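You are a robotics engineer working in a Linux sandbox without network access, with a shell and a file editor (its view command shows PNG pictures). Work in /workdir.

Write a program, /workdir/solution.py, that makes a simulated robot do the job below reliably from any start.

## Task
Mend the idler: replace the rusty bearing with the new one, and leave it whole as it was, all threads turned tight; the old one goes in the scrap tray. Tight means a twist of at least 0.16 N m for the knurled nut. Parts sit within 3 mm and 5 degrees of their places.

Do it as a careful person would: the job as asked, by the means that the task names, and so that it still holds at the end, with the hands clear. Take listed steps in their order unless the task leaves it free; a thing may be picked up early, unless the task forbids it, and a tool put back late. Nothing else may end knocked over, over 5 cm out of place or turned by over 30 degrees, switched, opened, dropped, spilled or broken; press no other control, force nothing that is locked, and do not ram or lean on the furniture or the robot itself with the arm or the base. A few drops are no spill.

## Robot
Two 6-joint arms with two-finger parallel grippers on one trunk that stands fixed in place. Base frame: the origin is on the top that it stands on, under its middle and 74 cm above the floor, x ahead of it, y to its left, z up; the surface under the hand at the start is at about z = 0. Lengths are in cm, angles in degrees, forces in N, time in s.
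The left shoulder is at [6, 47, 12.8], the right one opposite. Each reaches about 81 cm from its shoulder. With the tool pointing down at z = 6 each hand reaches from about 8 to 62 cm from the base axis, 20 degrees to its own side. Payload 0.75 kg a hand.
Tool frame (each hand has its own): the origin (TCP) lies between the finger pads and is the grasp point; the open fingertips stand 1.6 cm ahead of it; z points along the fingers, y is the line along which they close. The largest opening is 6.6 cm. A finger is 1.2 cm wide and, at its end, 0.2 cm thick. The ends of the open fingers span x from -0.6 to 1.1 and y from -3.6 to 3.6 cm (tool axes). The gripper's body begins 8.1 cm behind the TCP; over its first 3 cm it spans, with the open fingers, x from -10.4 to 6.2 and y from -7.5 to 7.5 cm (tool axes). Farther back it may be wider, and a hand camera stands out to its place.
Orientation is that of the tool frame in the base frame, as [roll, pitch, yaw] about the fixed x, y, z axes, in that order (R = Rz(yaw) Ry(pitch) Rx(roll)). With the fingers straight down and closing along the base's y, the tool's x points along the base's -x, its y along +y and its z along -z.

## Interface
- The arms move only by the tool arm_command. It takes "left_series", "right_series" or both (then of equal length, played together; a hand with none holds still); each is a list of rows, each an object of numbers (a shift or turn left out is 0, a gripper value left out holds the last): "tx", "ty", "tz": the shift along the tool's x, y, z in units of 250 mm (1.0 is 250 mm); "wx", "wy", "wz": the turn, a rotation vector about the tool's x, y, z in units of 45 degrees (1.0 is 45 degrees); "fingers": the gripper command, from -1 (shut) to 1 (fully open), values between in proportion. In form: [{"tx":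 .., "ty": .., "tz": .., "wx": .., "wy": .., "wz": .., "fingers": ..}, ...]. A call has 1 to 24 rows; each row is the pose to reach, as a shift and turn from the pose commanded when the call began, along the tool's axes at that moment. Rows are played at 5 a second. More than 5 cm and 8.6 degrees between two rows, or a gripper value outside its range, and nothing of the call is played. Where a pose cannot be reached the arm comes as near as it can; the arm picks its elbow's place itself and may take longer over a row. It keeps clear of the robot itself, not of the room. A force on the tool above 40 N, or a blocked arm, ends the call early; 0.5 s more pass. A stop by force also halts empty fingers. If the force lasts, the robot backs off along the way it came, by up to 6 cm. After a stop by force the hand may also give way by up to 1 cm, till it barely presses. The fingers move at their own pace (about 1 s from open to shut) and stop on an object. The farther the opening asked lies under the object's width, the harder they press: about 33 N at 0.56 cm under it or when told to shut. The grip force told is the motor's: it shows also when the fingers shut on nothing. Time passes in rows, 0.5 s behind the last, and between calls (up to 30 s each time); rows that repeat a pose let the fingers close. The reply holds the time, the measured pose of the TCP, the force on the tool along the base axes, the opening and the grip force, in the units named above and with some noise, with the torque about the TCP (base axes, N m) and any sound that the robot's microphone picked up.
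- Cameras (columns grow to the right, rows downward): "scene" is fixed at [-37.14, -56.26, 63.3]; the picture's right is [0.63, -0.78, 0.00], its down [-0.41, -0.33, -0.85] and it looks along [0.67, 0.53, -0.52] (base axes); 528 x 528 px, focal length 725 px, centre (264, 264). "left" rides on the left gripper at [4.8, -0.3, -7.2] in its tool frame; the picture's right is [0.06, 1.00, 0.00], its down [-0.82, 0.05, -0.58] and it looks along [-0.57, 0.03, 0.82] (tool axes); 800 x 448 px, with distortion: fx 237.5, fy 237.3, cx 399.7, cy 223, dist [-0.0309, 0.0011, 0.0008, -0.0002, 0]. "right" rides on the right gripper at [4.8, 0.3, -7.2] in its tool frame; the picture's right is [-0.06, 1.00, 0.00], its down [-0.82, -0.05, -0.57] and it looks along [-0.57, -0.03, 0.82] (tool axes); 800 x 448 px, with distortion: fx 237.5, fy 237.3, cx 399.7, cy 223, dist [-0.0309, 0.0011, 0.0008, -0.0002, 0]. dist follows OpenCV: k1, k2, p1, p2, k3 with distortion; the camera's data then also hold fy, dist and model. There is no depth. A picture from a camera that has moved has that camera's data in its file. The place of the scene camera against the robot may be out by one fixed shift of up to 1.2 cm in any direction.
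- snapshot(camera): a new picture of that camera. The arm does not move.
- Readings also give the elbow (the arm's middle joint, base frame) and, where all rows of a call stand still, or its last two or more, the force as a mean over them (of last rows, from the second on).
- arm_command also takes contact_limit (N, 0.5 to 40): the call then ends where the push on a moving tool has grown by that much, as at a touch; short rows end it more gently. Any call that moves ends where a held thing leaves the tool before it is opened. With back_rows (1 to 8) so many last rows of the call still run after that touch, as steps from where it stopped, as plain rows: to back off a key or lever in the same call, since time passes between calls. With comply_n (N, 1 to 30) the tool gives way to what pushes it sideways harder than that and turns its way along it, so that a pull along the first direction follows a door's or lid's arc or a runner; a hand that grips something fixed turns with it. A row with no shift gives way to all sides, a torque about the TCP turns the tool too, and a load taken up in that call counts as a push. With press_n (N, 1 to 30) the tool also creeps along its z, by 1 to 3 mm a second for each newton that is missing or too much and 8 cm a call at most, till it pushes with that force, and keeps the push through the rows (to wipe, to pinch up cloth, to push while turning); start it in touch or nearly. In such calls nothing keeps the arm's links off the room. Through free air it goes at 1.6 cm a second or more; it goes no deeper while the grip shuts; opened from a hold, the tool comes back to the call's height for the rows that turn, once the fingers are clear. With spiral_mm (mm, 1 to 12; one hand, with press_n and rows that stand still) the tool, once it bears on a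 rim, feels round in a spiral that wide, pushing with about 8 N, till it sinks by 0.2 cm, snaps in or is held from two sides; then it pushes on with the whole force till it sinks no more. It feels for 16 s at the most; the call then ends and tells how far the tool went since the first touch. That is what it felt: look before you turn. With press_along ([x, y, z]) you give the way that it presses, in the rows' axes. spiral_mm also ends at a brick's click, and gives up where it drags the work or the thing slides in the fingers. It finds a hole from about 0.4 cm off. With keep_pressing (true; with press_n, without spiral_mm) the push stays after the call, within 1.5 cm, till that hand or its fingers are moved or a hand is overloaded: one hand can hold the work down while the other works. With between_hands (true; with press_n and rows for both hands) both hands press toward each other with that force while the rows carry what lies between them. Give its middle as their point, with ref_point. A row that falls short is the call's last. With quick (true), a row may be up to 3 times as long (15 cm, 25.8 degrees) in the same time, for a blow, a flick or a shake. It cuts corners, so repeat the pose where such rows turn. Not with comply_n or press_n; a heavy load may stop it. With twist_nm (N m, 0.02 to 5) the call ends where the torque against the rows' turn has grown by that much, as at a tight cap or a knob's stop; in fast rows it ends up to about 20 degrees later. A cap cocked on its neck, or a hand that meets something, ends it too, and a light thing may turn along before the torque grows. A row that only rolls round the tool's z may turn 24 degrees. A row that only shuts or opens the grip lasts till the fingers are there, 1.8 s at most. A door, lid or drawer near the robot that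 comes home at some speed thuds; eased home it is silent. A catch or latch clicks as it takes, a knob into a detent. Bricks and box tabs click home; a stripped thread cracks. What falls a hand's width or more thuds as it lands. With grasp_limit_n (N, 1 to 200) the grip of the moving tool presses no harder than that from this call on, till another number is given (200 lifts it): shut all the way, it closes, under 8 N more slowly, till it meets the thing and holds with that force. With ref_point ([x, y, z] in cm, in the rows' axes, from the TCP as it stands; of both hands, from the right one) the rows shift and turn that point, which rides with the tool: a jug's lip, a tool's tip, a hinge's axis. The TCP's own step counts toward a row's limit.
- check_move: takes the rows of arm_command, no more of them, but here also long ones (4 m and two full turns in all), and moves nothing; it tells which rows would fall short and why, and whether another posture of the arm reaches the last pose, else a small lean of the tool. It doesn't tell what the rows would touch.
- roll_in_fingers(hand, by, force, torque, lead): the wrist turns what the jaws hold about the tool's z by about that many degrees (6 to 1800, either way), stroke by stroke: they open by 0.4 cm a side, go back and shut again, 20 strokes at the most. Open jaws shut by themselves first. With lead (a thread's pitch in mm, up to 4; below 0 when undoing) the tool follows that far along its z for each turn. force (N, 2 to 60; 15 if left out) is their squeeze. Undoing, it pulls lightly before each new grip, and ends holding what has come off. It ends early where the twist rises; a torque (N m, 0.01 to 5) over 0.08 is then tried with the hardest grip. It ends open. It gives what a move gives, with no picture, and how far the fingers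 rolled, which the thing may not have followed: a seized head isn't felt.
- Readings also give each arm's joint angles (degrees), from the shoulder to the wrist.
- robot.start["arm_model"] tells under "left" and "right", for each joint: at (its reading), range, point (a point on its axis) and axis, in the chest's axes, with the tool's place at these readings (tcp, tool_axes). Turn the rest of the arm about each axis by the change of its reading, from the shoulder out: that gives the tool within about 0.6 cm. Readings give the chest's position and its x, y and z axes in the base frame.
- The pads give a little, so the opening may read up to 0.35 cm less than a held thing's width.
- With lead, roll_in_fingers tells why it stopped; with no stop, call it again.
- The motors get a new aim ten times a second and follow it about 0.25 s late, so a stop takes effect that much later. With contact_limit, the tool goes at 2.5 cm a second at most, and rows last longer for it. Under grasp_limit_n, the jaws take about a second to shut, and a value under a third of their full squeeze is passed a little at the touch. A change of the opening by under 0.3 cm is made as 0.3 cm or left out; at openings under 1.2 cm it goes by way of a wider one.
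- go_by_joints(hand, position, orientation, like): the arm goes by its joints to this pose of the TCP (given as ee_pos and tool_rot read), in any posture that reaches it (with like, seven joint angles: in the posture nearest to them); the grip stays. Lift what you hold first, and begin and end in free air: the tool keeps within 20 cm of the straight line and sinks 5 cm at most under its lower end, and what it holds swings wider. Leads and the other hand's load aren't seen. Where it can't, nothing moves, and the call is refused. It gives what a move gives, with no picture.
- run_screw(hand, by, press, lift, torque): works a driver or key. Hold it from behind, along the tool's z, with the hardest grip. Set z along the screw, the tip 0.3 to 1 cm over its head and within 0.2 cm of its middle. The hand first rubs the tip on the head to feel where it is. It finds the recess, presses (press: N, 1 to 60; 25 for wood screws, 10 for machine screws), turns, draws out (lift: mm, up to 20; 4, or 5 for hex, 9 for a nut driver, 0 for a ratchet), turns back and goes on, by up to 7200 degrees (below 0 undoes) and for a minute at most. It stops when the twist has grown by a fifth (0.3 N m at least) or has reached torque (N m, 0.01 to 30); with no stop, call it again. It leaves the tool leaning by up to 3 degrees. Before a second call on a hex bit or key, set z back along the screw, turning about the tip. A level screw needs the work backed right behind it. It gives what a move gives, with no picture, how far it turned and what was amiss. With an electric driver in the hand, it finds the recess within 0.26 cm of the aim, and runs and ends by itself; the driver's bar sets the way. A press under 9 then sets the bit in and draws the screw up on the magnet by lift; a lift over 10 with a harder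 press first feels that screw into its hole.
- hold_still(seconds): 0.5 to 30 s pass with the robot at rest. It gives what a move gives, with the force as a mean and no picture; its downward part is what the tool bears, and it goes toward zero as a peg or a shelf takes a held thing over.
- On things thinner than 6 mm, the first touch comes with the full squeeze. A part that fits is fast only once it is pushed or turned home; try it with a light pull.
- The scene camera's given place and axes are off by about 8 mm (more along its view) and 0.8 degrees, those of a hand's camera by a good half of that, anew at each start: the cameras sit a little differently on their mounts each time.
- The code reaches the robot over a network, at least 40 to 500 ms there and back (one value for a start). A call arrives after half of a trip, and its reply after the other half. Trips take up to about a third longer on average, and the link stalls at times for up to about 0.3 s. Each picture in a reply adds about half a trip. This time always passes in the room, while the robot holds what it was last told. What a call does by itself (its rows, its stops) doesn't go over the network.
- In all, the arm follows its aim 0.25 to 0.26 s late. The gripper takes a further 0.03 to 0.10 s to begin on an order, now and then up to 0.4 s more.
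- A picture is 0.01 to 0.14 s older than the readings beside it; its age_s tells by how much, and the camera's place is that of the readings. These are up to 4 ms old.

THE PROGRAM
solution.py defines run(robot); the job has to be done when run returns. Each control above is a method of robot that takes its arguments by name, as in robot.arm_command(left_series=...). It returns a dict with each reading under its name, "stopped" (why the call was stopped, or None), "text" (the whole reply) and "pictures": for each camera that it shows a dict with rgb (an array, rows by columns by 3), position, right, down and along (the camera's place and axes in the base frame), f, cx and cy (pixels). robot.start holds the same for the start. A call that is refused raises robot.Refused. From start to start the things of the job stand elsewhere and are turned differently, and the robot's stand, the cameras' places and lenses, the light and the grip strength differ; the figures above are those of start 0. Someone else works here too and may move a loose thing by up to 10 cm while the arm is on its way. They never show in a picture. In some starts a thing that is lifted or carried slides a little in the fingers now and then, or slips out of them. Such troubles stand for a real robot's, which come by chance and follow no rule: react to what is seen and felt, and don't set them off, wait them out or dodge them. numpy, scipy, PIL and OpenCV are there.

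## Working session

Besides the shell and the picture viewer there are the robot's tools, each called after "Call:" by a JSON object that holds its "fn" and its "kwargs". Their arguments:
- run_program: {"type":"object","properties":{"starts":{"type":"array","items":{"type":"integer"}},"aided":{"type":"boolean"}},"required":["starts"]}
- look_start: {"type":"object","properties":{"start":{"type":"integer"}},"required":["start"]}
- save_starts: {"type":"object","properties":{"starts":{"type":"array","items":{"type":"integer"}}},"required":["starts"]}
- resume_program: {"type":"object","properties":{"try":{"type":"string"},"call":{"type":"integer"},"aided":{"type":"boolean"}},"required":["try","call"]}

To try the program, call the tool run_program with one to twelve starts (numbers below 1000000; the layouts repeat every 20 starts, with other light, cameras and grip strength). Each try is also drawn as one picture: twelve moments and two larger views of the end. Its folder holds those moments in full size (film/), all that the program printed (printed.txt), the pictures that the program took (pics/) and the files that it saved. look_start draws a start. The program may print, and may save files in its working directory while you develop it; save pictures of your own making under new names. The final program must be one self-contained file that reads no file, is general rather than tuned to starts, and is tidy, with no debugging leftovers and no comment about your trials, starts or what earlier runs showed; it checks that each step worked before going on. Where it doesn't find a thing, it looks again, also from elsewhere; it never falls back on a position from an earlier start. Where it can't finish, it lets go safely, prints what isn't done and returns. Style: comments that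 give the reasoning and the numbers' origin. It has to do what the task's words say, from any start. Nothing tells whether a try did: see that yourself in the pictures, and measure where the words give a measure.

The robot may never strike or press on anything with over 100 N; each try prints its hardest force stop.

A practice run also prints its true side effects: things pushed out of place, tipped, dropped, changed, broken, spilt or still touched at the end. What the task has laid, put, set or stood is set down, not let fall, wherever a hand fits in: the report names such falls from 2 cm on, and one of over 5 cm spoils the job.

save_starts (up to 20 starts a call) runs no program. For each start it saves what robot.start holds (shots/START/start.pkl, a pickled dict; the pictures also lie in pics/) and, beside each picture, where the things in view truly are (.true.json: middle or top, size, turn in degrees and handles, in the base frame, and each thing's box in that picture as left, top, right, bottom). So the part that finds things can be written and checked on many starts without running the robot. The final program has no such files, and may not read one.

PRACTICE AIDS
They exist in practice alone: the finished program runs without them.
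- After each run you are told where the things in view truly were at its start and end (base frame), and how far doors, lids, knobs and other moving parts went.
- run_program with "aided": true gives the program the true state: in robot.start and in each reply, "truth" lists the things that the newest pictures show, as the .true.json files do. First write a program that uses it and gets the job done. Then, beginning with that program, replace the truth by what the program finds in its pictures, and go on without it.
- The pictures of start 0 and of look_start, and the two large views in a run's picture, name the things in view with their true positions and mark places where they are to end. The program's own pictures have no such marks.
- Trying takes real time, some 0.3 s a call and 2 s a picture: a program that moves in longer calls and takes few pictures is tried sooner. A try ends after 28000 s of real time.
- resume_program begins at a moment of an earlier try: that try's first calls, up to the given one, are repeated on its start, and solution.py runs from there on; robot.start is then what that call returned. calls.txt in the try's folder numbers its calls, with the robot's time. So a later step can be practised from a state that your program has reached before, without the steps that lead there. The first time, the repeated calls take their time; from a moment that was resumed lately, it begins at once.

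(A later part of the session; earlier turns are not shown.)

```bash
cd /workdir && cat src/d_job.py | sed -n 420,880p
```

```text
                yaws = azimuth(M[:2, 2]) + np.array([0, 180])
        self.grasp(arm, part, yaws, tilt, aside, play)

    def level_pulley(self, arm, pulley):
        """Stands a pulley that leans on something on the bare table."""
        if self.grasp(arm, STACK, azimuth(pulley[:2, 2]) + np.array([0, 180])):
            self.lay(arm, self.parking_place(STACK, arm))

    def restack(self, arm, pulley):
        """Lays a washer that has jumped off back on the pulley."""
        self.lying.setdefault(WASHER, pulley)
        self.take(arm, WASHER)
        self.lay(arm, raised(pulley, WASHER.seat - STACK.seat))
        del self.lying[WASHER]

    def turn_nut_over(self, arm):
        """Rights a nut that lies on its head, by way of its edge. For each quarter turn it is
        gripped with the hand leaning one way and set down with it leaning the other, as far
        as the table lets it."""
        if self.grasp(arm, NUT, arm.heading(self.lying[NUT][:3, 3]) + self.ANY_YAW, -35):
            self.lay(arm, self.free_place(12, [arm]), 47)
            if self.grasp(arm, NUT, [azimuth(self.lying[NUT][:2, 2])], 35):
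                self.lay(arm, self.free_place(12, [arm]), -35)

    def take(self, arm, part, aside=0., tilt=0.):
        """Gets a loose part into this hand, by way of the other if it lies out of reach."""
        other, = set(self.arms) - {arm}
        for _ in range(8):
            if arm.part is part:
                return
            if arm.part or other.part:
                self.lay(arm if arm.part else other, self.free_place(5, self.arms))
            elif self.in_reach(arm, self.lying[part]):
                self.rest(other)
                self.pick(arm, part, aside, tilt)
            else:
                self.rest(arm)
                self.pick(other, part)
        raise Trouble(f'the {part.name} could not be picked up')

    def take_upright(self, part, aside, tilt=0.):
        """A part that sits askew in the jaws is laid flat and taken again."""
        for _ in range(4):
            self.take(self.main, part, aside, tilt)
            if self.measure_held(self.main) and abs(lean(self.main.held) - tilt) < 4:
                return
            self.set_aside(part)
        raise Trouble(f'the {part.name} does not sit straight in the jaws')

    def lay(self, arm, M, tilt=0.):
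        """Sets the held part down at M, lowering it until something bears it, and sees that it stays.
        One that is askew in the jaws is left to tip, from a hand that leans by `tilt`."""
        part, place = arm.part, M[:3, 3]
        rims = np.vstack([circle(radius, z, 12)[0] for radius, *ends in part.solid for z in ends])

        def attitude(yaw):
            if lean(arm.held) > 8 and part is not STACK:
                return pose(pointing_down(yaw, tilt), place)
            return self.holding_at(arm, place, yaw)

        def touching():
            goal = arm.leaned_in(attitude(yaw), 2)
            return raised(goal, place[2] - min(goal[2, 3], carry(goal @ arm.held, rims)[:, 2].min()))

        yaws = arm.heading(place) + (self.SIDEWAYS if tilt else self.ANY_YAW)
        yaw = self.best_yaw(arm, part, yaws, attitude, part.width + 1)
        self.go(arm, raised(touching(), 2.5))
        self.measure_held(arm)
        arm.move(raised(touching(), .8), .5)
        if not arm.lower(raised(touching(), -1.5)):
            raise Trouble(f'nothing bears the {part.name}')
        M = arm.tool() @ arm.held
        self.lying[part] = pose(rz(azimuth(M[:2, 2])) @ ry(90 * (lean(M) > 60)), M[:3, 3])
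        arm.let_go(part.width + 1)
        arm.rise(3.5, .7)
        M, share = self.refit(arm.snap(), arm.camera(), part, self.lying[part], .8)
        self.lying[part] = M if share > .35 else self.search(arm, part, place)

    def set_aside(self, part):
        self.take(self.main, part)
        self.lay(self.main, self.parking_place(part, self.main))

    # Work at the shaft

    def stack_tilt(self):
        """How far the hand has to lean to lift the pulley clear of a stud that is far away."""
        arm = self.main
        place = arm.on_shaft(STUD_TOP + STACK.grip + 1.5)[:3, 3]
        return round(lean(arm.leaned_in(pose(pointing_down(arm.heading(place)), place), 1.2)))

    def shaft_yaw(self, part):
        """The pulley hides all of the plate but its ends, so with it the camera goes over one."""
        bracket = self.main.bracket()
        heading = self.main.heading(bracket[:3, 3])
        if part is STACK and not self.stack_tilt():
            return heading + wrap(2 * (azimuth(bracket[:2, 0]) - heading)) / 2
        return heading

    def round_shaft(self, z, aside, yaw=None, tilt=0.):
        """The tool's pose with the fingertips at height z round the shaft."""
        yaw = azimuth(self.main.tool()[:2, 0]) if yaw is None else yaw
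        return pose(pointing_down(yaw, tilt), self.main.on_shaft(z)[:3, 3] + rz(yaw) @ [aside, 0, 0])

    def held_at(self, z, yaw):
        """The tool's pose with the held part on the shaft's axis, its underside at height z."""
        return self.holding_at(self.main, self.main.on_shaft(z)[:3, 3], yaw)

    def approach(self, goal):
        """Goes to goal(), a pose over the shaft, and makes sure that the bracket is still under it."""
        arm = self.main
        for _ in range(4):
            self.go(arm, goal())
            picture = arm.snap()
            if not self.sight(arm, .1, picture):
                self.sight_widely(arm, self.find_bracket(arm))
            elif norm(gap(arm.tool(), goal())[:3]) < 1:
                return picture
        raise Trouble('the bracket is not seen from over the shaft')

    def grip_on_shaft(self, part, aside):
        """Brings the open jaws down the shaft to a part and shuts them on it."""
        arm, z, tilt = self.main, self.mounted[part] + part.grip, self.stack_tilt() * (part is STACK)
        over = max(self.OVER_NUT, self.mounted[part] + part.solid[-1][2] + 1.4)
        if arm.part:
            self.set_aside(arm.part)
        arm.release(part.width + 1.4)
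        self.approach(lambda: self.round_shaft(over, aside, self.shaft_yaw(part), tilt))
        yaw = self.shaft_yaw(part)
        arm.settle(self.round_shaft(over, aside, yaw, tilt), .15, .4)
        if z < over - 4:
            arm.move(self.round_shaft(z + 2.5, aside, yaw, tilt))
            self.sight(arm)
        arm.move(self.round_shaft(z, aside, yaw, tilt), .4)
        self.sight(arm)
        arm.settle(self.round_shaft(z, aside, yaw, tilt), .08, .1)
        self.shut_on(part, self.FULL_GRIP)

    def shut_on(self, part, newtons):
        if not self.main.grip(part, self.main.on_shaft(self.mounted[part]), newtons):
            self.main.lost = part
            raise Trouble(f'the jaws missed the {part.name}')

    def slide(self, part, z, slack=.45):
        """Moves the held part along the shaft until it is at height z, halts within `slack` of that, or sticks.

        The bearings drag with up to 25 N, more than the loose bracket weighs (18 N).
        Twisting them to and fro turns most of that drag sideways, and the pull is kept
        to 8 N so that the table still holds the bracket against the twist."""
        arm = self.main
        yaw, now = azimuth(arm.tool()[:2, 0]), (arm.tool() @ arm.held)[2, 3]
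        sense, weight = np.sign(z - now), self.STACK_WEIGHT * (part is STACK)
        angles = np.zeros(6) if part is STACK else np.r_[np.tile([1, 3, 1, -1, -3, -1], 3), 0, 0] * 11.5
        shares = np.minimum(np.arange(1, len(angles) + 1) / (len(angles) - 1), 1)
        force, limit, pace, stalls = 3 * (part is not STACK), 20 if sense < 0 and part is NEW else 8, .6, 0
        self.mounted[part] = now
        while sense * (z - now) > .12 and stalls < 3:
            path = [arm.joints_for(self.held_at(h, yaw)) for h in now + sense * min(pace, abs(z - now)) * shares]
            arm.set_way(path[-1] - path[0])
            arm.load = weight + sense * force
            arm.send([q + arm.lag(q, arm.way) + [0, 0, 0, 0, 0, a] for q, a in zip(path, angles)], quick=True)
            picture = arm.snap()
            if not self.sight(arm, .05, picture) and part is not STACK:
                self.sight_widely(arm, picture, .5)
            before, now = now, (arm.tool() @ arm.held)[2, 3]
            progress, self.mounted[part] = sense * (now - before), now
            if progress < .12 and abs(z - now) < slack and force > 2:
                break
            stalls += progress < .12 and force == limit
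            force = min(force + 2 * (progress < .4), limit)
            pace = np.clip(progress + (.7 if part is STACK else .2), .5, 1.6)
        arm.load = weight
        return now

    def draw_off(self, part):
        """Draws the uppermost part off the shaft, unless it is off already."""
        if part in self.mounted:
            self.grip_on_shaft(part, .12)
            if self.slide(part, STUD_TOP + (1.2 if part is STACK else .7)) < STUD_TOP + .2:
                raise Trouble(f'the {part.name} sticks on the shaft')
            del self.mounted[part]

    def hover(self, z, yaw, within):
        """Holds the part at height z on the shaft's axis, as the camera sees the two."""
        arm = self.main
        arm.move(self.held_at(z, yaw), .3, free=False)
        for _ in range(4):
            picture = arm.snap()
            self.sight(arm, .03, picture)
            self.measure_held(arm, picture)
            if norm(gap(arm.tool(), self.held_at(z, yaw))[:2]) < 1.2 * within:
                return
            arm.settle(self.held_at(z, yaw), within, .15)

    def bring_over(self, part, aside, roll=0):
        """Fetches a part and holds it above the stud. Gives the hand's yaw."""
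        tilt = self.stack_tilt() * (part is STACK)
        self.take_upright(part, aside, tilt)
        picture = self.approach(lambda: self.held_at(STUD_TOP + 1.2, self.shaft_yaw(part) - roll))
        if not self.measure_held(self.main, picture) or abs(lean(self.main.held) - tilt) > 5:
            raise Trouble(f'the {part.name} has shifted in the jaws')
        return self.shaft_yaw(part) - roll

    def thread_on(self, part):
        """Threads a part over the stud and onto the shaft below that."""
        yaw = self.bring_over(part, .28)
        for _ in range(4):
            self.hover(STUD_TOP + .35, yaw, .08)  # the bore clears the stud by 0.2
            self.hover(SHAFT_STEP + .35, yaw, .05)
            self.main.lower(self.held_at(SHAFT_STEP - .6, yaw))
            if self.slide(part, SHAFT_STEP - 1.5) < SHAFT_STEP - .8:
                return
            self.slide(part, STUD_TOP + .3)
            del self.mounted[part]
        self.set_aside(part)
        raise Trouble(f'the {part.name} does not go onto the shaft')

    def push_home(self, part):
        self.mounted[part] = max(self.slide(part, part.seat - .8, 1.), part.seat)
        self.main.let_go(part.width + 1.2)

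    def seat(self, part):
        """Puts a part on the shaft, and checks by feel and by sight that it is down."""
        arm = self.main
        if part in self.mounted:
            self.grip_on_shaft(part, .28)
        else:
            self.thread_on(part)
        self.push_home(part)
        if part is NEW:  # it creeps up in the jaws, so the fingertips may have met the bracket first
            arm.settle(self.round_shaft(self.mounted[NEW] + .6, .28), .08, .1)
            self.shut_on(NEW, self.FULL_GRIP)
            self.push_home(NEW)
        arm.rise(max(3, self.OVER_NUT - arm.tool()[2, 3]))
        seen = self.height_on_shaft(part, .1)
        self.mounted[part] = max(self.mounted[part], seen or 0)
        if seen is None or self.mounted[part] > part.seat + .45:  # the camera errs by up to 0.3
            raise Trouble(f'the {part.name} is not down on its seat')
        self.mounted[part] = part.seat

    # The nut

    def regrip_nut(self, roll, aside, newtons):
        """Winds the open jaws back to `roll`, reads the nut's height and takes it anew."""
        arm, z = self.main, self.mounted[NUT]
        arm.release(4)
        arm.settle(self.round_shaft(z + NUT.grip, TIP[0]), .15, .25)
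        # The bracket may have slid along the only edge in view; a look from the side shows that.
        for angle, moved in (roll, .05), (roll - 90 * np.sign(roll), .4), (roll, .1):
            arm.roll(angle - arm.q[5])
            seen = self.height_on_shaft(NUT, moved)
            if seen is not None and angle == roll:
                z = self.mounted[NUT] = seen
                break
        arm.settle(self.round_shaft(z + NUT.grip, aside), .1, .15)
        self.shut_on(NUT, newtons)

    def spin_nut(self, sense, **options):
        """One stroke, with the nut on the wrist's axis and under a light grip. Tells if it ran freely."""
        arm = self.main
        self.regrip_nut(-sense * ROLL_LIMIT, TIP[0] - .05, 18)
        if sense > 0:
            arm.press(3)  # or the thread would draw the bracket up against the joints' friction
        near_seat = sense > 0 and self.mounted[NUT] < NUT.seat + .2
        turned = arm.roll(sense * self.STROKE, 14 if near_seat else 20, **options)
        self.mounted[NUT] -= self.PITCH * turned / 360
        return abs(turned) > self.STROKE - 30 and abs(arm.twist) < .16

    def nut_is_free(self):
        """Pulls with 6 N: a nut that is off its thread keeps coming up with the hand."""
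        arm = self.main
        arm.jaws(0, grasp_limit_n=self.FULL_GRIP)
        start = arm.tool()[2, 3]
        for _ in range(4):
            arm.press(-6)
            if arm.tool()[2, 3] > start + .5:
                return True
        arm.press(.5)
        return False

    def unscrew(self):
        """Breaks the nut loose under the full grip, then spins it till it lifts off."""
        arm = self.main
        self.grip_on_shaft(NUT, 0)
        arm.roll(-50, 3)
        if abs(arm.twist) > .2:
            raise Trouble('the nut does not break loose')
        for _ in range(14):
            self.spin_nut(-1)
            if self.mounted[NUT] > STUD_TOP - .2 and self.nut_is_free():
                del self.mounted[NUT]
                return arm.rise(.8, .4)
        raise Trouble('the nut does not come off')

    def start_nut(self):
        """Sets the nut on the stud and gives it one stroke. It is not let go until a pull shows that it holds."""
        arm = self.main
        yaw = self.bring_over(NUT, TIP[0] - .05, 6 - ROLL_LIMIT)
        for _ in range(5):
            self.hover(STUD_TOP + .4, yaw, .06)
            arm.lower(self.held_at(STUD_TOP - .8, yaw), .1, .15)
            if arm.roll(self.STROKE, 15, twist_nm=.12) < self.STROKE - 40:  # cocked on the thread
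                arm.roll(-self.STROKE, 15)
            if not self.nut_is_free():
                self.mounted[NUT] = STUD_TOP - .15
                return
            arm.rise(.3)
            arm.roll(-self.STROKE)
        raise Trouble('the thread does not take')

    def tighten(self):
        """Turns under the full grip, in steps, and tells whether the twist got high enough.
        It is measured twice, by the motor and by the wrist's wind-up, and the lower value
        counts. At about 0.3 N m the pads slide on the knurl, which spares the thread."""
        arm, wind_up, highest = self.main, 0., 0.
        self.regrip_nut(-20, 0, self.FULL_GRIP)
        for _ in range(12):
            wind_up += 3 - arm.roll(3, 2)
            highest = max(highest, min(arm.twist - self.WRIST_FRICTION, wind_up * arm.SPRING[5]))
            if highest > self.TIGHT + .09:  # two standard deviations of either measure
                break
        return highest > self.TIGHT + .03

    # The steps

    def take_nut_off(self):
        if NUT in self.mounted:
            self.unscrew()
        self.set_aside(NUT)

    def take_pulley_off(self):
        self.draw_off(STACK)
        self.set_aside(STACK)

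    def scrap_old_bearing(self):
        self.draw_off(OLD)
        arm = self.main if self.in_reach(self.main, self.tray) else self.helper

        def margins():
            return TRAY[:2] - np.abs((inv(self.tray) @ self.lying[OLD])[:2, 3])

        # One that has slipped into a corner of the tray leaves no room for the fingers, and stays.
        if OLD not in self.lying or not all(1 < margin < 3 for margin in margins()):
            self.take(arm, OLD)
            self.lay(arm, raised(self.tray, TRAY_FLOOR))
        _, self.tray = self.seek_slab(arm, self.tray, TRAY, 'red', 'scrap tray')
        if min(margins()) < 1:
            raise Trouble('the rusty bearing is not in the tray')
        self.rest(self.helper)

    def put_pulley_back(self):
        arm = self.main
        self.seat(STACK)
        offset = self.washer_offset(arm.snap(), arm.camera(), arm.on_shaft(STACK.seat))
        if offset is None or offset[2] > .45:
            self.take_pulley_off()
            raise Trouble('the washer is not in its place')

    def screw_nut_on(self):
        arm = self.main
        if NUT in self.mounted:
            self.grip_on_shaft(NUT, 0)
        else:
            self.start_nut()
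        for _ in range(14):
            if not self.spin_nut(1, twist_nm=.1) and self.mounted[NUT] < NUT.seat + .15 and self.tighten():
                break
        else:
            raise Trouble('the nut does not come tight')
        arm.let_go(4.5)
        arm.rise(2.5)
        z = self.height_on_shaft(NUT, .1)
        if z is None or abs(z - NUT.seat) > .2:
            raise Trouble('the nut does not bear on the washer')

    def withdraw(self):
        for arm in self.arms:
            self.rest(arm)

    def steps(self):
        return [('look round', self.survey),
                ('take the nut off', self.take_nut_off),
                ('take the pulley off', self.take_pulley_off),
                ('scrap the rusty bearing', self.scrap_old_bearing),
                ('fit the new bearing', lambda: self.seat(NEW)),
                ('put the pulley back', self.put_pulley_back),
                ('screw the nut tight', self.screw_nut_on),
                ('withdraw the hands', self.withdraw)]

    # Mishaps

    def back_off(self, arm):
        """Takes a hand up into free air, without any part that is still on the shaft."""
        arm.resync()
        here = arm.tool()[:3, 3]
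        if arm.part is None or arm.part in self.mounted:
            arm.lost = arm.lost or arm.part
            arm.let_go(4.7)
        if arm.lost:
            self.lying.setdefault(arm.lost, pose(None, here * [1, 1, 0]))
        if here[2] < 22:
            at_shaft = norm((here - self.main.bracket()[:3, 3])[:2]) < 3
            arm.rise(max(3, at_shaft * (self.OVER_NUT - here[2])))

    def recover(self):
        """Frees the hands and finds out where a part has got to: on the shaft, or else on the table."""
        for arm in self.arms:
            self.back_off(arm)
            part, z = arm.lost, None
            if part and arm is self.main:
                picture = self.view(arm, arm.bracket()[:3, 3], 6, 23)
                if not self.sight(arm, .2, picture):
                    self.sight_widely(arm, picture, 1.)
                z = self.height_on_shaft(part, .2)
            if z is not None:
                self.mounted[part] = z
                del self.lying[part]
            elif part:
                self.mounted.pop(part, None)
                self.search(arm, part, self.lying[part][:3, 3])
            arm.lost = None

    def persist(self, step):
        """Runs a step, and after a mishap again, five times in all."""
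        for tries_left in range(4, -1, -1):
            try:
                if tries_left < 4:
                    self.recover()
                return step()
            except Trouble:
                if not tries_left:
                    raise

    def give_up(self, arm):
        """Sets down whatever the hand holds and takes it away."""
        for _ in range(3):
            with suppress(Trouble):
                self.back_off(arm)
                if arm.part:
                    self.lay(arm, self.parking_place(arm.part, arm))
                return self.rest(arm)
        print(f'The {arm.side} hand is not clear.')


def run(robot):
    job = Job(robot)
    steps = job.steps()
    for k, (_, step) in enumerate(steps):
        try:
            job.persist(step)
        except Trouble as trouble:
            print(f'Stopped because {trouble}. Not done: {", ".join(name for name, _ in steps[k:])}.')
            for arm in job.arms:
                job.give_up(arm)
            return
    print('The idler has its new bearing, the nut is tight and the rusty bearing is in the scrap tray.')
```

```bash
cd /workdir && cat src/c_arm.py
```

```text
# ------------------------------------------------------------------- one arm

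class Arm:
    """One arm, steered by where its fingertips truly are.

    A Kalman filter on sightings of the bracket estimates `errors`: 0-5 the joints'
    zero offsets, 6-8 the camera's turn on its mount, 9 the hand's length, 10-15 the
    shift and turn that remain in the present posture, 16-18 the bracket's shift and
    yaw. The joints trail their commands by gravity and friction; `lag` leads them
    by as much, so it has to know the `way` that each joint last turned.
    """
    POSTURE = np.array([.1, .1, .1, .15, .15, .15])
    SPRING = np.radians([43, 265, 227, 10, 37, 10])  # N m for a degree between command and reading
    REACH = 59.7  # shoulder to wrist; nearer to 60.6, where the elbow is straight, fine moves go astray

    def __init__(self, robot, side):
        self.robot, self.side = robot, side
        self.part = self.held = None  # what the jaws hold, and its pose in the hand
        self.first_opening = self.first_held = None  # as they were when the jaws shut
        self.lost = None  # a part that has slipped out and is yet to be traced
        self.anchor = self.sighted_at = None
        self.load = 0.
        self.lean_back = 17  # keeps the elbow over the arm's foot; a wall may stand right behind that
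        self.way = np.array([0, 1, 1, 0, 0, 0.])
        self.take(robot.start)
        self.resync()
        self.mount = inv(read_pose(robot.start, side)) @ Picture(robot.start['pictures'][side]).told
        self.errors = np.zeros(19)
        self.errors[9] = .15
        self.doubt = np.diag(np.r_[1, .5, .5, 2.2, 2.2, 2.2, .35, .35, .1, .15, self.POSTURE, 0, 0, 0] ** 2)

    # Where things are

    def tool(self, errors=None):
        e = self.errors if errors is None else errors
        M = forward(self.side, self.q + e[:6]) @ pose(None, TIP + [0, 0, e[9]])
        return pose(twist(e[10:16])[:3, :3] @ M[:3, :3], M[:3, 3] + e[10:13])

    def lens(self, errors=None):
        e = self.errors if errors is None else errors
        return twist(np.r_[0, 0, 0, e[6:9]]) @ pose(None, -TIP) @ self.mount

    def camera(self, errors=None):
        return self.tool(errors) @ self.lens(errors)

    def bracket(self, errors=None):
        e = self.errors if errors is None else errors
        return self.anchor @ pose(rz(e[18]), [e[16], e[17], 0])

    def expect_bracket(self, M):
        """Starts afresh from a rough pose of the bracket."""
        self.anchor = M
        self.errors[16:] = self.doubt[16:] = self.doubt[:, 16:] = 0
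        self.doubt[16:, 16:] = np.diag([2., 2, 6]) ** 2

    def on_shaft(self, z):
        return pose(None, self.bracket()[:3, 3] + [0, 0, z])

    def joints_for(self, M):
        e = self.errors
        M = pose(twist(e[10:16])[:3, :3].T @ M[:3, :3], M[:3, 3] - e[10:13])
        return backward(self.side, M @ pose(None, -TIP - [0, 0, e[9]])) - e[:6]

    def heading(self, place):
        """The yaw at which the wrist is in the middle of its roll."""
        return azimuth(SHOULDER[self.side][:2] - place[:2])

    def distance(self, place):
        return norm(SHOULDER[self.side][:2] - place[..., :2], axis=-1)

    def behind_post(self, place):
        """The post stands 47 cm from the shoulder: an arm stretched that far has to stay ahead of it."""
        return (self.distance(place) > 36) & (place[..., 0] < 6)

    def reaches(self, M, spare=0.):
        _, shoulder, elbow = self.joints_for(M)[:3]
        stretch = (UPPER_ARM + FOREARM) * np.cos(np.radians(elbow - KINK) / 2)
        return shoulder > -self.lean_back and elbow > KINK and stretch < self.REACH - spare

    def leaned_in(self, M, spare=0.):
        """M, turned about the fingertips as far as it takes to reach it."""
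        axis = rz(self.heading(M[:3, 3])) @ [0, 1 if self.distance(M[:3, 3]) > 35 else -1, 0]
        for tilt in np.arange(0, 46, .25):
            leaned = pose(twist(np.r_[0, 0, 0, tilt * axis])[:3, :3] @ M[:3, :3], M[:3, 3])
            if self.reaches(leaned, spare):
                return leaned
        raise Trouble(f'the {self.side} arm cannot reach {np.round(M[:3, 3])}')

    # Seeing

    def snap(self):
        picture = Picture(self.robot.snapshot(camera=self.side)['pictures'][self.side])
        picture.blank_fingers(self.mount, self.opening)
        return picture

    def sight(self, picture, cylinders, moved=.03, start=None):
        """Updates `errors` from the bracket's plate, which may have slid by about
        `moved` since it was last seen. Tells whether the plate was found."""
        if self.sighted_at is not None:
            # What was learnt about one posture fades over some 25 cm of travel.
            keep = np.exp(-.03 - norm(gap(self.sighted_at, self.tool()) * [1, 1, 1, .2, .2, .2]) / 25)
            fade = np.r_[np.ones(10), np.full(6, keep), np.ones(3)]
            self.errors, self.doubt = self.errors * fade, self.doubt * np.outer(fade, fade)
            self.doubt[10:16, 10:16] += np.diag(self.POSTURE ** 2) * (1 - keep ** 2)
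        self.sighted_at = self.tool()
        doubt = self.doubt + np.diag(np.r_[np.zeros(16), moved, moved, 8 * moved] ** 2)

        def expected(errors):
            return inv(self.camera(errors)) @ self.bracket(errors)

        guess = expected(self.errors)
        J = np.array([gap(guess, expected(self.errors + e * 1e-3)) / 1e-3 for e in np.eye(19)]).T
        S = J @ doubt @ J.T
        start, spans = (guess, (6, 3, 2)) if start is None else (start, (10, 6, 3, 2))
        M, information, found = fit_plate(picture, start, guess, inv(S), spans, cylinders)
        if found:
            gain = doubt @ J.T @ inv(S)
            for _ in range(3):
                self.errors = self.errors + gain @ gap(expected(self.errors), M)
            self.doubt = doubt - gain @ (S - inv(inv(S) + information)) @ gain.T
        return found

    # Commands

    def take(self, reply):
        self.q = backward(self.side, read_pose(reply, self.side))
        self.opening, self.stopped = reply[self.side + '_opening'], reply.get('stopped')
        self.twist = reply[self.side + '_wrist_torque'][2]

    def check_grip(self):
        """The jaws close in when a part slips out. After the pulley they may stop on its washer, 0.25 narrower."""
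        if self.part and self.opening < self.first_opening - (.15 if self.part is STACK else .5):
            self.lost, self.part, self.load = self.part, None, 0.
            if self.lost is STACK and self.opening > WASHER.width - .3:
                self.part, self.first_opening = WASHER, self.opening
                self.held = self.first_held = self.held @ pose(None, [0, 0, WASHER.seat - STACK.seat])
            raise Trouble(f'the {self.lost.name} slipped out of the {self.side} hand')

    def give(self, q):
        """Degrees by which the joints give way to 1 N pulling the hand down."""
        return np.degrees(jacobian(self.side, q)[2]) / 100 / self.SPRING

    def lag(self, q, way):
        """Command minus reading, measured in slow moves of each joint both ways."""
        back = np.array([-.16, -1.4 - 1.6 * np.sin(np.radians(q[1] + KINK)), -.85, -.17, -.25, -.22])
        forth = np.array([.16, -.12, .08, .17, .25, .22])
        return (back + forth) / 2 + way * (forth - back) / 2 + self.load * self.give(q)

    def resync(self):
        self.command = self.q + self.lag(self.q, self.way)

    def call(self, rows, **options):
        try:
            self.take(self.robot.arm_command(**{self.side + '_series': rows}, **options))
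        except self.robot.Refused as refusal:
            raise Trouble(f'a move was refused ({refusal})') from refusal
        if self.stopped:
            self.way[:3] = 0
            self.resync()
            if 'blocked' in self.stopped and self.q[1] < -9:
                self.lean_back = min(self.lean_back, -self.q[1] - 4)
        self.check_grip()

    def send(self, commands, quick=False):
        """Plays joint commands, with rows put between where a step would be refused."""
        path, last = [], self.command
        for q in commands:
            step = gap(forward(self.side, last), forward(self.side, q))
            count = int(max(norm(step[:3]) / 4.5, norm(step[3:]) / (24 if quick else 8))) + 1
            path += list(np.linspace(last, q, count + 1)[1:])
            last = q
        for first in range(0, len(path), 24):
            origin = forward(self.side, self.command)
            steps = [gap(origin, forward(self.side, q)) / [25, 25, 25, 45, 45, 45] for q in path[first:first + 24]]
            self.command = path[first:first + 24][-1]
            self.call([dict(zip(('tx', 'ty', 'tz', 'wx', 'wy', 'wz'), step.tolist())) for step in steps], quick=quick)
            if self.stopped:
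                return
        if np.abs(self.command - self.q).max() > 8:
            self.resync()

    def play(self, poses, free=True):
        """Takes the fingertips through these poses, leaning the hand where it must. In free
        air, a miss at the end means that the command is not where it was thought to be."""
        commands, last, command, run = [], self.q, self.command, np.zeros(6)
        for M in poses:
            q = self.joints_for(self.leaned_in(M))
            q[5] = np.clip(last[5] + wrap(q[5] - last[5]), -ROLL_LIMIT, ROLL_LIMIT)
            moves = np.abs(q - last) > .02
            way = np.where(moves, np.sign(q - last), self.way)
            run = np.where(way == self.way, run, 0) + np.abs(q - last) * moves
            self.way, last = way, np.where(moves, q, last)
            command = np.where(moves, q + self.lag(q, way), command)
            command[2] = max(command[2], KINK + 6)
            commands.append(command)
        self.send(commands + [command])
        if free and not self.stopped:
            miss = self.q + self.lag(self.q, self.way) - self.command
            self.command = np.clip(self.command + miss * (run > .3) * np.where(np.abs(miss) > .5, .8, .3),
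                                   self.q + self.lag(self.q, -1) - .5, self.q + self.lag(self.q, 1) + .5)

    def line(self, A, B, step):
        """Poses from A to B, easing in and out. The roll goes the way round that
        stays within the wrist's range."""
        rolls = [self.joints_for(M)[5] for M in (A, B)]
        A, B = A @ pose(rz(-rolls[0])), B @ pose(rz(-rolls[1]))
        d = gap(A, B)
        count = int(max(norm(d[:3]) / step, (norm(d[3:]) + abs(rolls[1] - rolls[0])) / 7)) + 1
        shares = np.arange(1, count + 1) / count
        if count > 2:
            shares = np.r_[.4 / count, shares[:-1], 1 - .45 / count, 1 - .15 / count, 1]
        return [A @ twist(d * k) @ pose(rz(rolls[0] + k * (rolls[1] - rolls[0]))) for k in shares]

    def move(self, goal, step=1., free=True):
        self.play(self.line(self.tool(), goal, step), free)

    def rise(self, dz, step=1.):
        self.move(raised(self.tool(), dz), step)

    def settle(self, goal, level=.05, upright=.12):
        """Nudges the fingertips to within `level` sideways and `upright` in height."""
        goal = self.leaned_in(goal)
        for _ in range(9):
            miss = gap(self.tool(), goal)
            if norm(miss[:2]) < level and abs(miss[2]) < upright and norm(miss[3:5]) < 15 * level:
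                return
            self.nudge(goal, upright)

    def nudge(self, goal, upright):
        """Each joint that is stirred adds scatter, more so if it has to turn back,
        so the set of joints with the least expected miss is chosen."""
        weight = np.array([1, 1, .06 / upright, .08, .08, .03])
        J, now = jacobian(self.side, self.q) * weight[:, None], self.tool()
        miss = np.r_[goal[:3, 3] - now[:3, 3], rotvec(goal @ inv(now))] * weight
        options = []
        for choice in range(1, 64):
            used, d = (choice >> np.arange(6) & 1) > 0, np.zeros(6)
            d[used] = np.linalg.solve(J[:, used].T @ J[:, used] + 3e-4 * np.eye(used.sum()), J[:, used].T @ miss)
            scatter = np.where(np.sign(d) == self.way, 1, 1.5) * [.06, .09, .1, .07, .12, .1] * used
            options.append((norm(J @ d - miss) ** 2 + norm(J * scatter) ** 2, choice, d))
        d = min(options)[2]
        way = np.where(d != 0, np.sign(d), self.way)
        change = .85 * d + .9 * (self.lag(self.q, way) - self.lag(self.q, self.way))
        self.way = way
        self.send([self.command + k * change for k in (.7, 1, 1)])

    def lower(self, goal, step=.15, slack=.22):
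        """Goes down to the goal in steps. Tells whether something bore the hand first."""
        z = self.tool()[2, 3]
        while z > goal[2, 3] + .01:
            z = max(z - step, goal[2, 3])
            self.play([at_height(goal, z)], free=False)
            if self.stopped or self.tool()[2, 3] > z + slack:
                return True
        return False

    def set_way(self, change):
        """Leads each joint by its friction for this change; one that hardly turns by less."""
        self.way = np.clip(3 * change / np.abs(change).max(), -1, 1)

    def press(self, newtons):
        """Bears down on what the hand holds, or below 0 pulls up, beyond the joints' friction."""
        self.set_way(self.joints_for(raised(self.tool(), -np.sign(newtons))) - self.q)
        self.send([self.q + self.lag(self.q, self.way) - newtons * self.give(self.q)] * 2)

    def roll(self, by, step=20., **options):
        """Turns the last joint alone, clockwise from above, and tells how far it went."""
        before = self.q[5]
        by = np.clip(before + by, -ROLL_LIMIT, ROLL_LIMIT) - before
        count = min(int(abs(by) / step) + 1, 23)
        self.command = self.command + [0, 0, 0, 0, 0, by]
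        self.way[5] = np.sign(by)
        self.call([dict(wz=float(by * min(k / count, 1) / 45)) for k in range(1, count + 2)], **options)
        return self.q[5] - before

    def jaws(self, width, **options):
        """At full stretch the joints' friction alone can read as 40 N, which halts the jaws."""
        for _ in range(4):
            self.call([dict(fingers=float(np.clip(width / 3.3 - 1, -1, 1)))] * 3, **options)
            if not self.stopped:
                return
        raise Trouble(f'the {self.side} jaws do not move')

    def grip(self, part, M, newtons):
        """Shuts on a part at M, and tells whether the jaws stopped at its width."""
        self.jaws(0, grasp_limit_n=newtons)
        if abs(self.opening - part.width) > .19:
            return False
        # The jaws centre the part and square it along their y.
        D = inv(self.tool()) @ M
        self.held = pose(np.diag([1., -1, -1]) @ ry(azimuth([-D[2, 2], D[0, 2]])), D[:3, 3] * [1, 0, 1])
        self.part, self.first_opening, self.first_held = part, self.opening, self.held
        return True

    def release(self, width):
        self.part = None
        self.jaws(width)
        self.load = 0.

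    def let_go(self, width):
        """Takes the push off the hand first, so that it doesn't jump as the jaws open."""
        self.load = 0.
        self.way[1:3] = 0
        self.send([self.q + self.lag(self.q, self.way)] * 2)
        self.release(width)
```

```bash
cd /workdir && cat src/a_geo.py
```

```text
"""Mend the idler: nut off, pulley stack off, swap the bearing, stack on, nut tight.

The joints are soft and their readings are some degrees out, while the parts fit
the shaft to a fraction of a millimetre. So each arm calibrates itself on the
bracket's plate, seen by its hand camera, and measures every part it holds with
that same camera. Lengths are in cm, angles in degrees, poses are 4 x 4 matrices.
"""
from collections import namedtuple
from contextlib import suppress
from itertools import product

import cv2
import numpy as np
from numpy.linalg import inv, norm
from scipy.ndimage import distance_transform_edt, gaussian_filter1d
from scipy.spatial.transform import Rotation


class Trouble(Exception):
    """A step did not work."""


# ------------------------------------------------------------------ geometry

def rx(angle):
    c, s = np.cos(np.radians(angle)), np.sin(np.radians(angle))
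    return np.array([[1, 0, 0], [0, c, -s], [0, s, c]])


def ry(angle):
    c, s = np.cos(np.radians(angle)), np.sin(np.radians(angle))
    return np.array([[c, 0, s], [0, 1, 0], [-s, 0, c]])


def rz(angle):
    c, s = np.cos(np.radians(angle)), np.sin(np.radians(angle))
    return np.array([[c, -s, 0], [s, c, 0], [0, 0, 1]])


def pose(turn=None, place=(0, 0, 0)):
    M = np.eye(4)
    M[:3, 3] = place
    if turn is not None:
        M[:3, :3] = turn
    return M


def rotvec(M):
    return Rotation.from_matrix(M[:3, :3]).as_rotvec(degrees=True)


def twist(x):
    """The pose made of a shift x[:3] and a rotation vector x[3:]."""
    return pose(Rotation.from_rotvec(x[3:], degrees=True).as_matrix(), x[:3])


def gap(A, B):
    """Shift and rotation vector from A to B, in A's axes."""
    D = inv(A) @ B
    return np.r_[D[:3, 3], rotvec(D)]


def carry(M, points):
    return np.asarray(points, float) @ M[:3, :3].T + M[:3, 3]


def raised(M, dz):
    return pose(None, [0, 0, dz]) @ M


def at_height(M, z):
    return raised(M, z - M[2, 3])


def azimuth(v):
    return np.degrees(np.arctan2(v[1], v[0]))


def wrap(angle):
    return (angle + 180) % 360 - 180


def lean(M):
    """Angle between the z axis of M and the vertical."""
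    return np.degrees(np.arccos(min(1., abs(M[2, 2]))))


def pointing_down(yaw, tilt=0.):
    """Tool axes: the hand camera toward `yaw`, the fingers tilted away from it."""
    return rz(yaw) @ np.diag([1., -1, -1]) @ ry(-tilt)


# ---------------------------------------------------------------- kinematics
# Link lengths are those of robot.start["arm_model"]. The upper arm has a kink.

SHOULDER = {'left': np.array([6, 47, 12.8]), 'right': np.array([6, -47, 12.8])}
UPPER_ARM, KINK, FOREARM, HAND = 30.585, 11.227, 30.0, 19.98
ROLL_LIMIT = 166  # the wrist rolls to 170 either way


def links(side, q):
    frames = [pose(rz(q[0]), SHOULDER[side])]
    for step in (pose(ry(q[1])), pose(ry(q[2]), ry(KINK) @ [0, 0, UPPER_ARM]), pose(rz(q[3])),
                 pose(ry(q[4]), [0, 0, FOREARM]), pose(rz(q[5]), [0, 0, HAND])):
        frames.append(frames[-1] @ step)
    return frames


def forward(side, q):
    return links(side, q)[-1]


def jacobian(side, q):
    """Shift and turn of the TCP in base axes for one degree of each joint."""
    frames = links(side, q)
    J = np.zeros((6, 6))
    for i, (F, k) in enumerate(zip(frames, (2, 1, 1, 2, 1, 2))):
        J[:, i] = np.r_[np.radians(np.cross(F[:3, k], frames[-1][:3, 3] - F[:3, 3])), F[:3, k]]
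    return J


def backward(side, M):
    """Joint angles, elbow up, that put the TCP at M."""
    wrist = M[:3, 3] - HAND * M[:3, 2] - SHOULDER[side]
    d = norm(wrist)

    def corner(a, b, opposite):
        return np.degrees(np.arccos(np.clip((a * a + b * b - opposite ** 2) / (2 * a * b), -1, 1)))

    q0 = azimuth(wrist)
    q1 = azimuth([wrist[2], norm(wrist[:2])]) - corner(UPPER_ARM, d, FOREARM) - KINK
    q2 = 180 - corner(UPPER_ARM, FOREARM, d) + KINK
    W = (rz(q0) @ ry(q1 + q2)).T @ M[:3, :3]
    return np.array([q0, q1, q2, azimuth(W[:, 2]), np.degrees(np.arccos(W[2, 2])),
                     azimuth([-W[2, 0], W[2, 1]])])


def read_pose(reply, side):
    turn = Rotation.from_euler('xyz', reply[side + '_tool_rot'], degrees=True)
    return pose(turn.as_matrix(), reply[side + '_ee_pos'])
```

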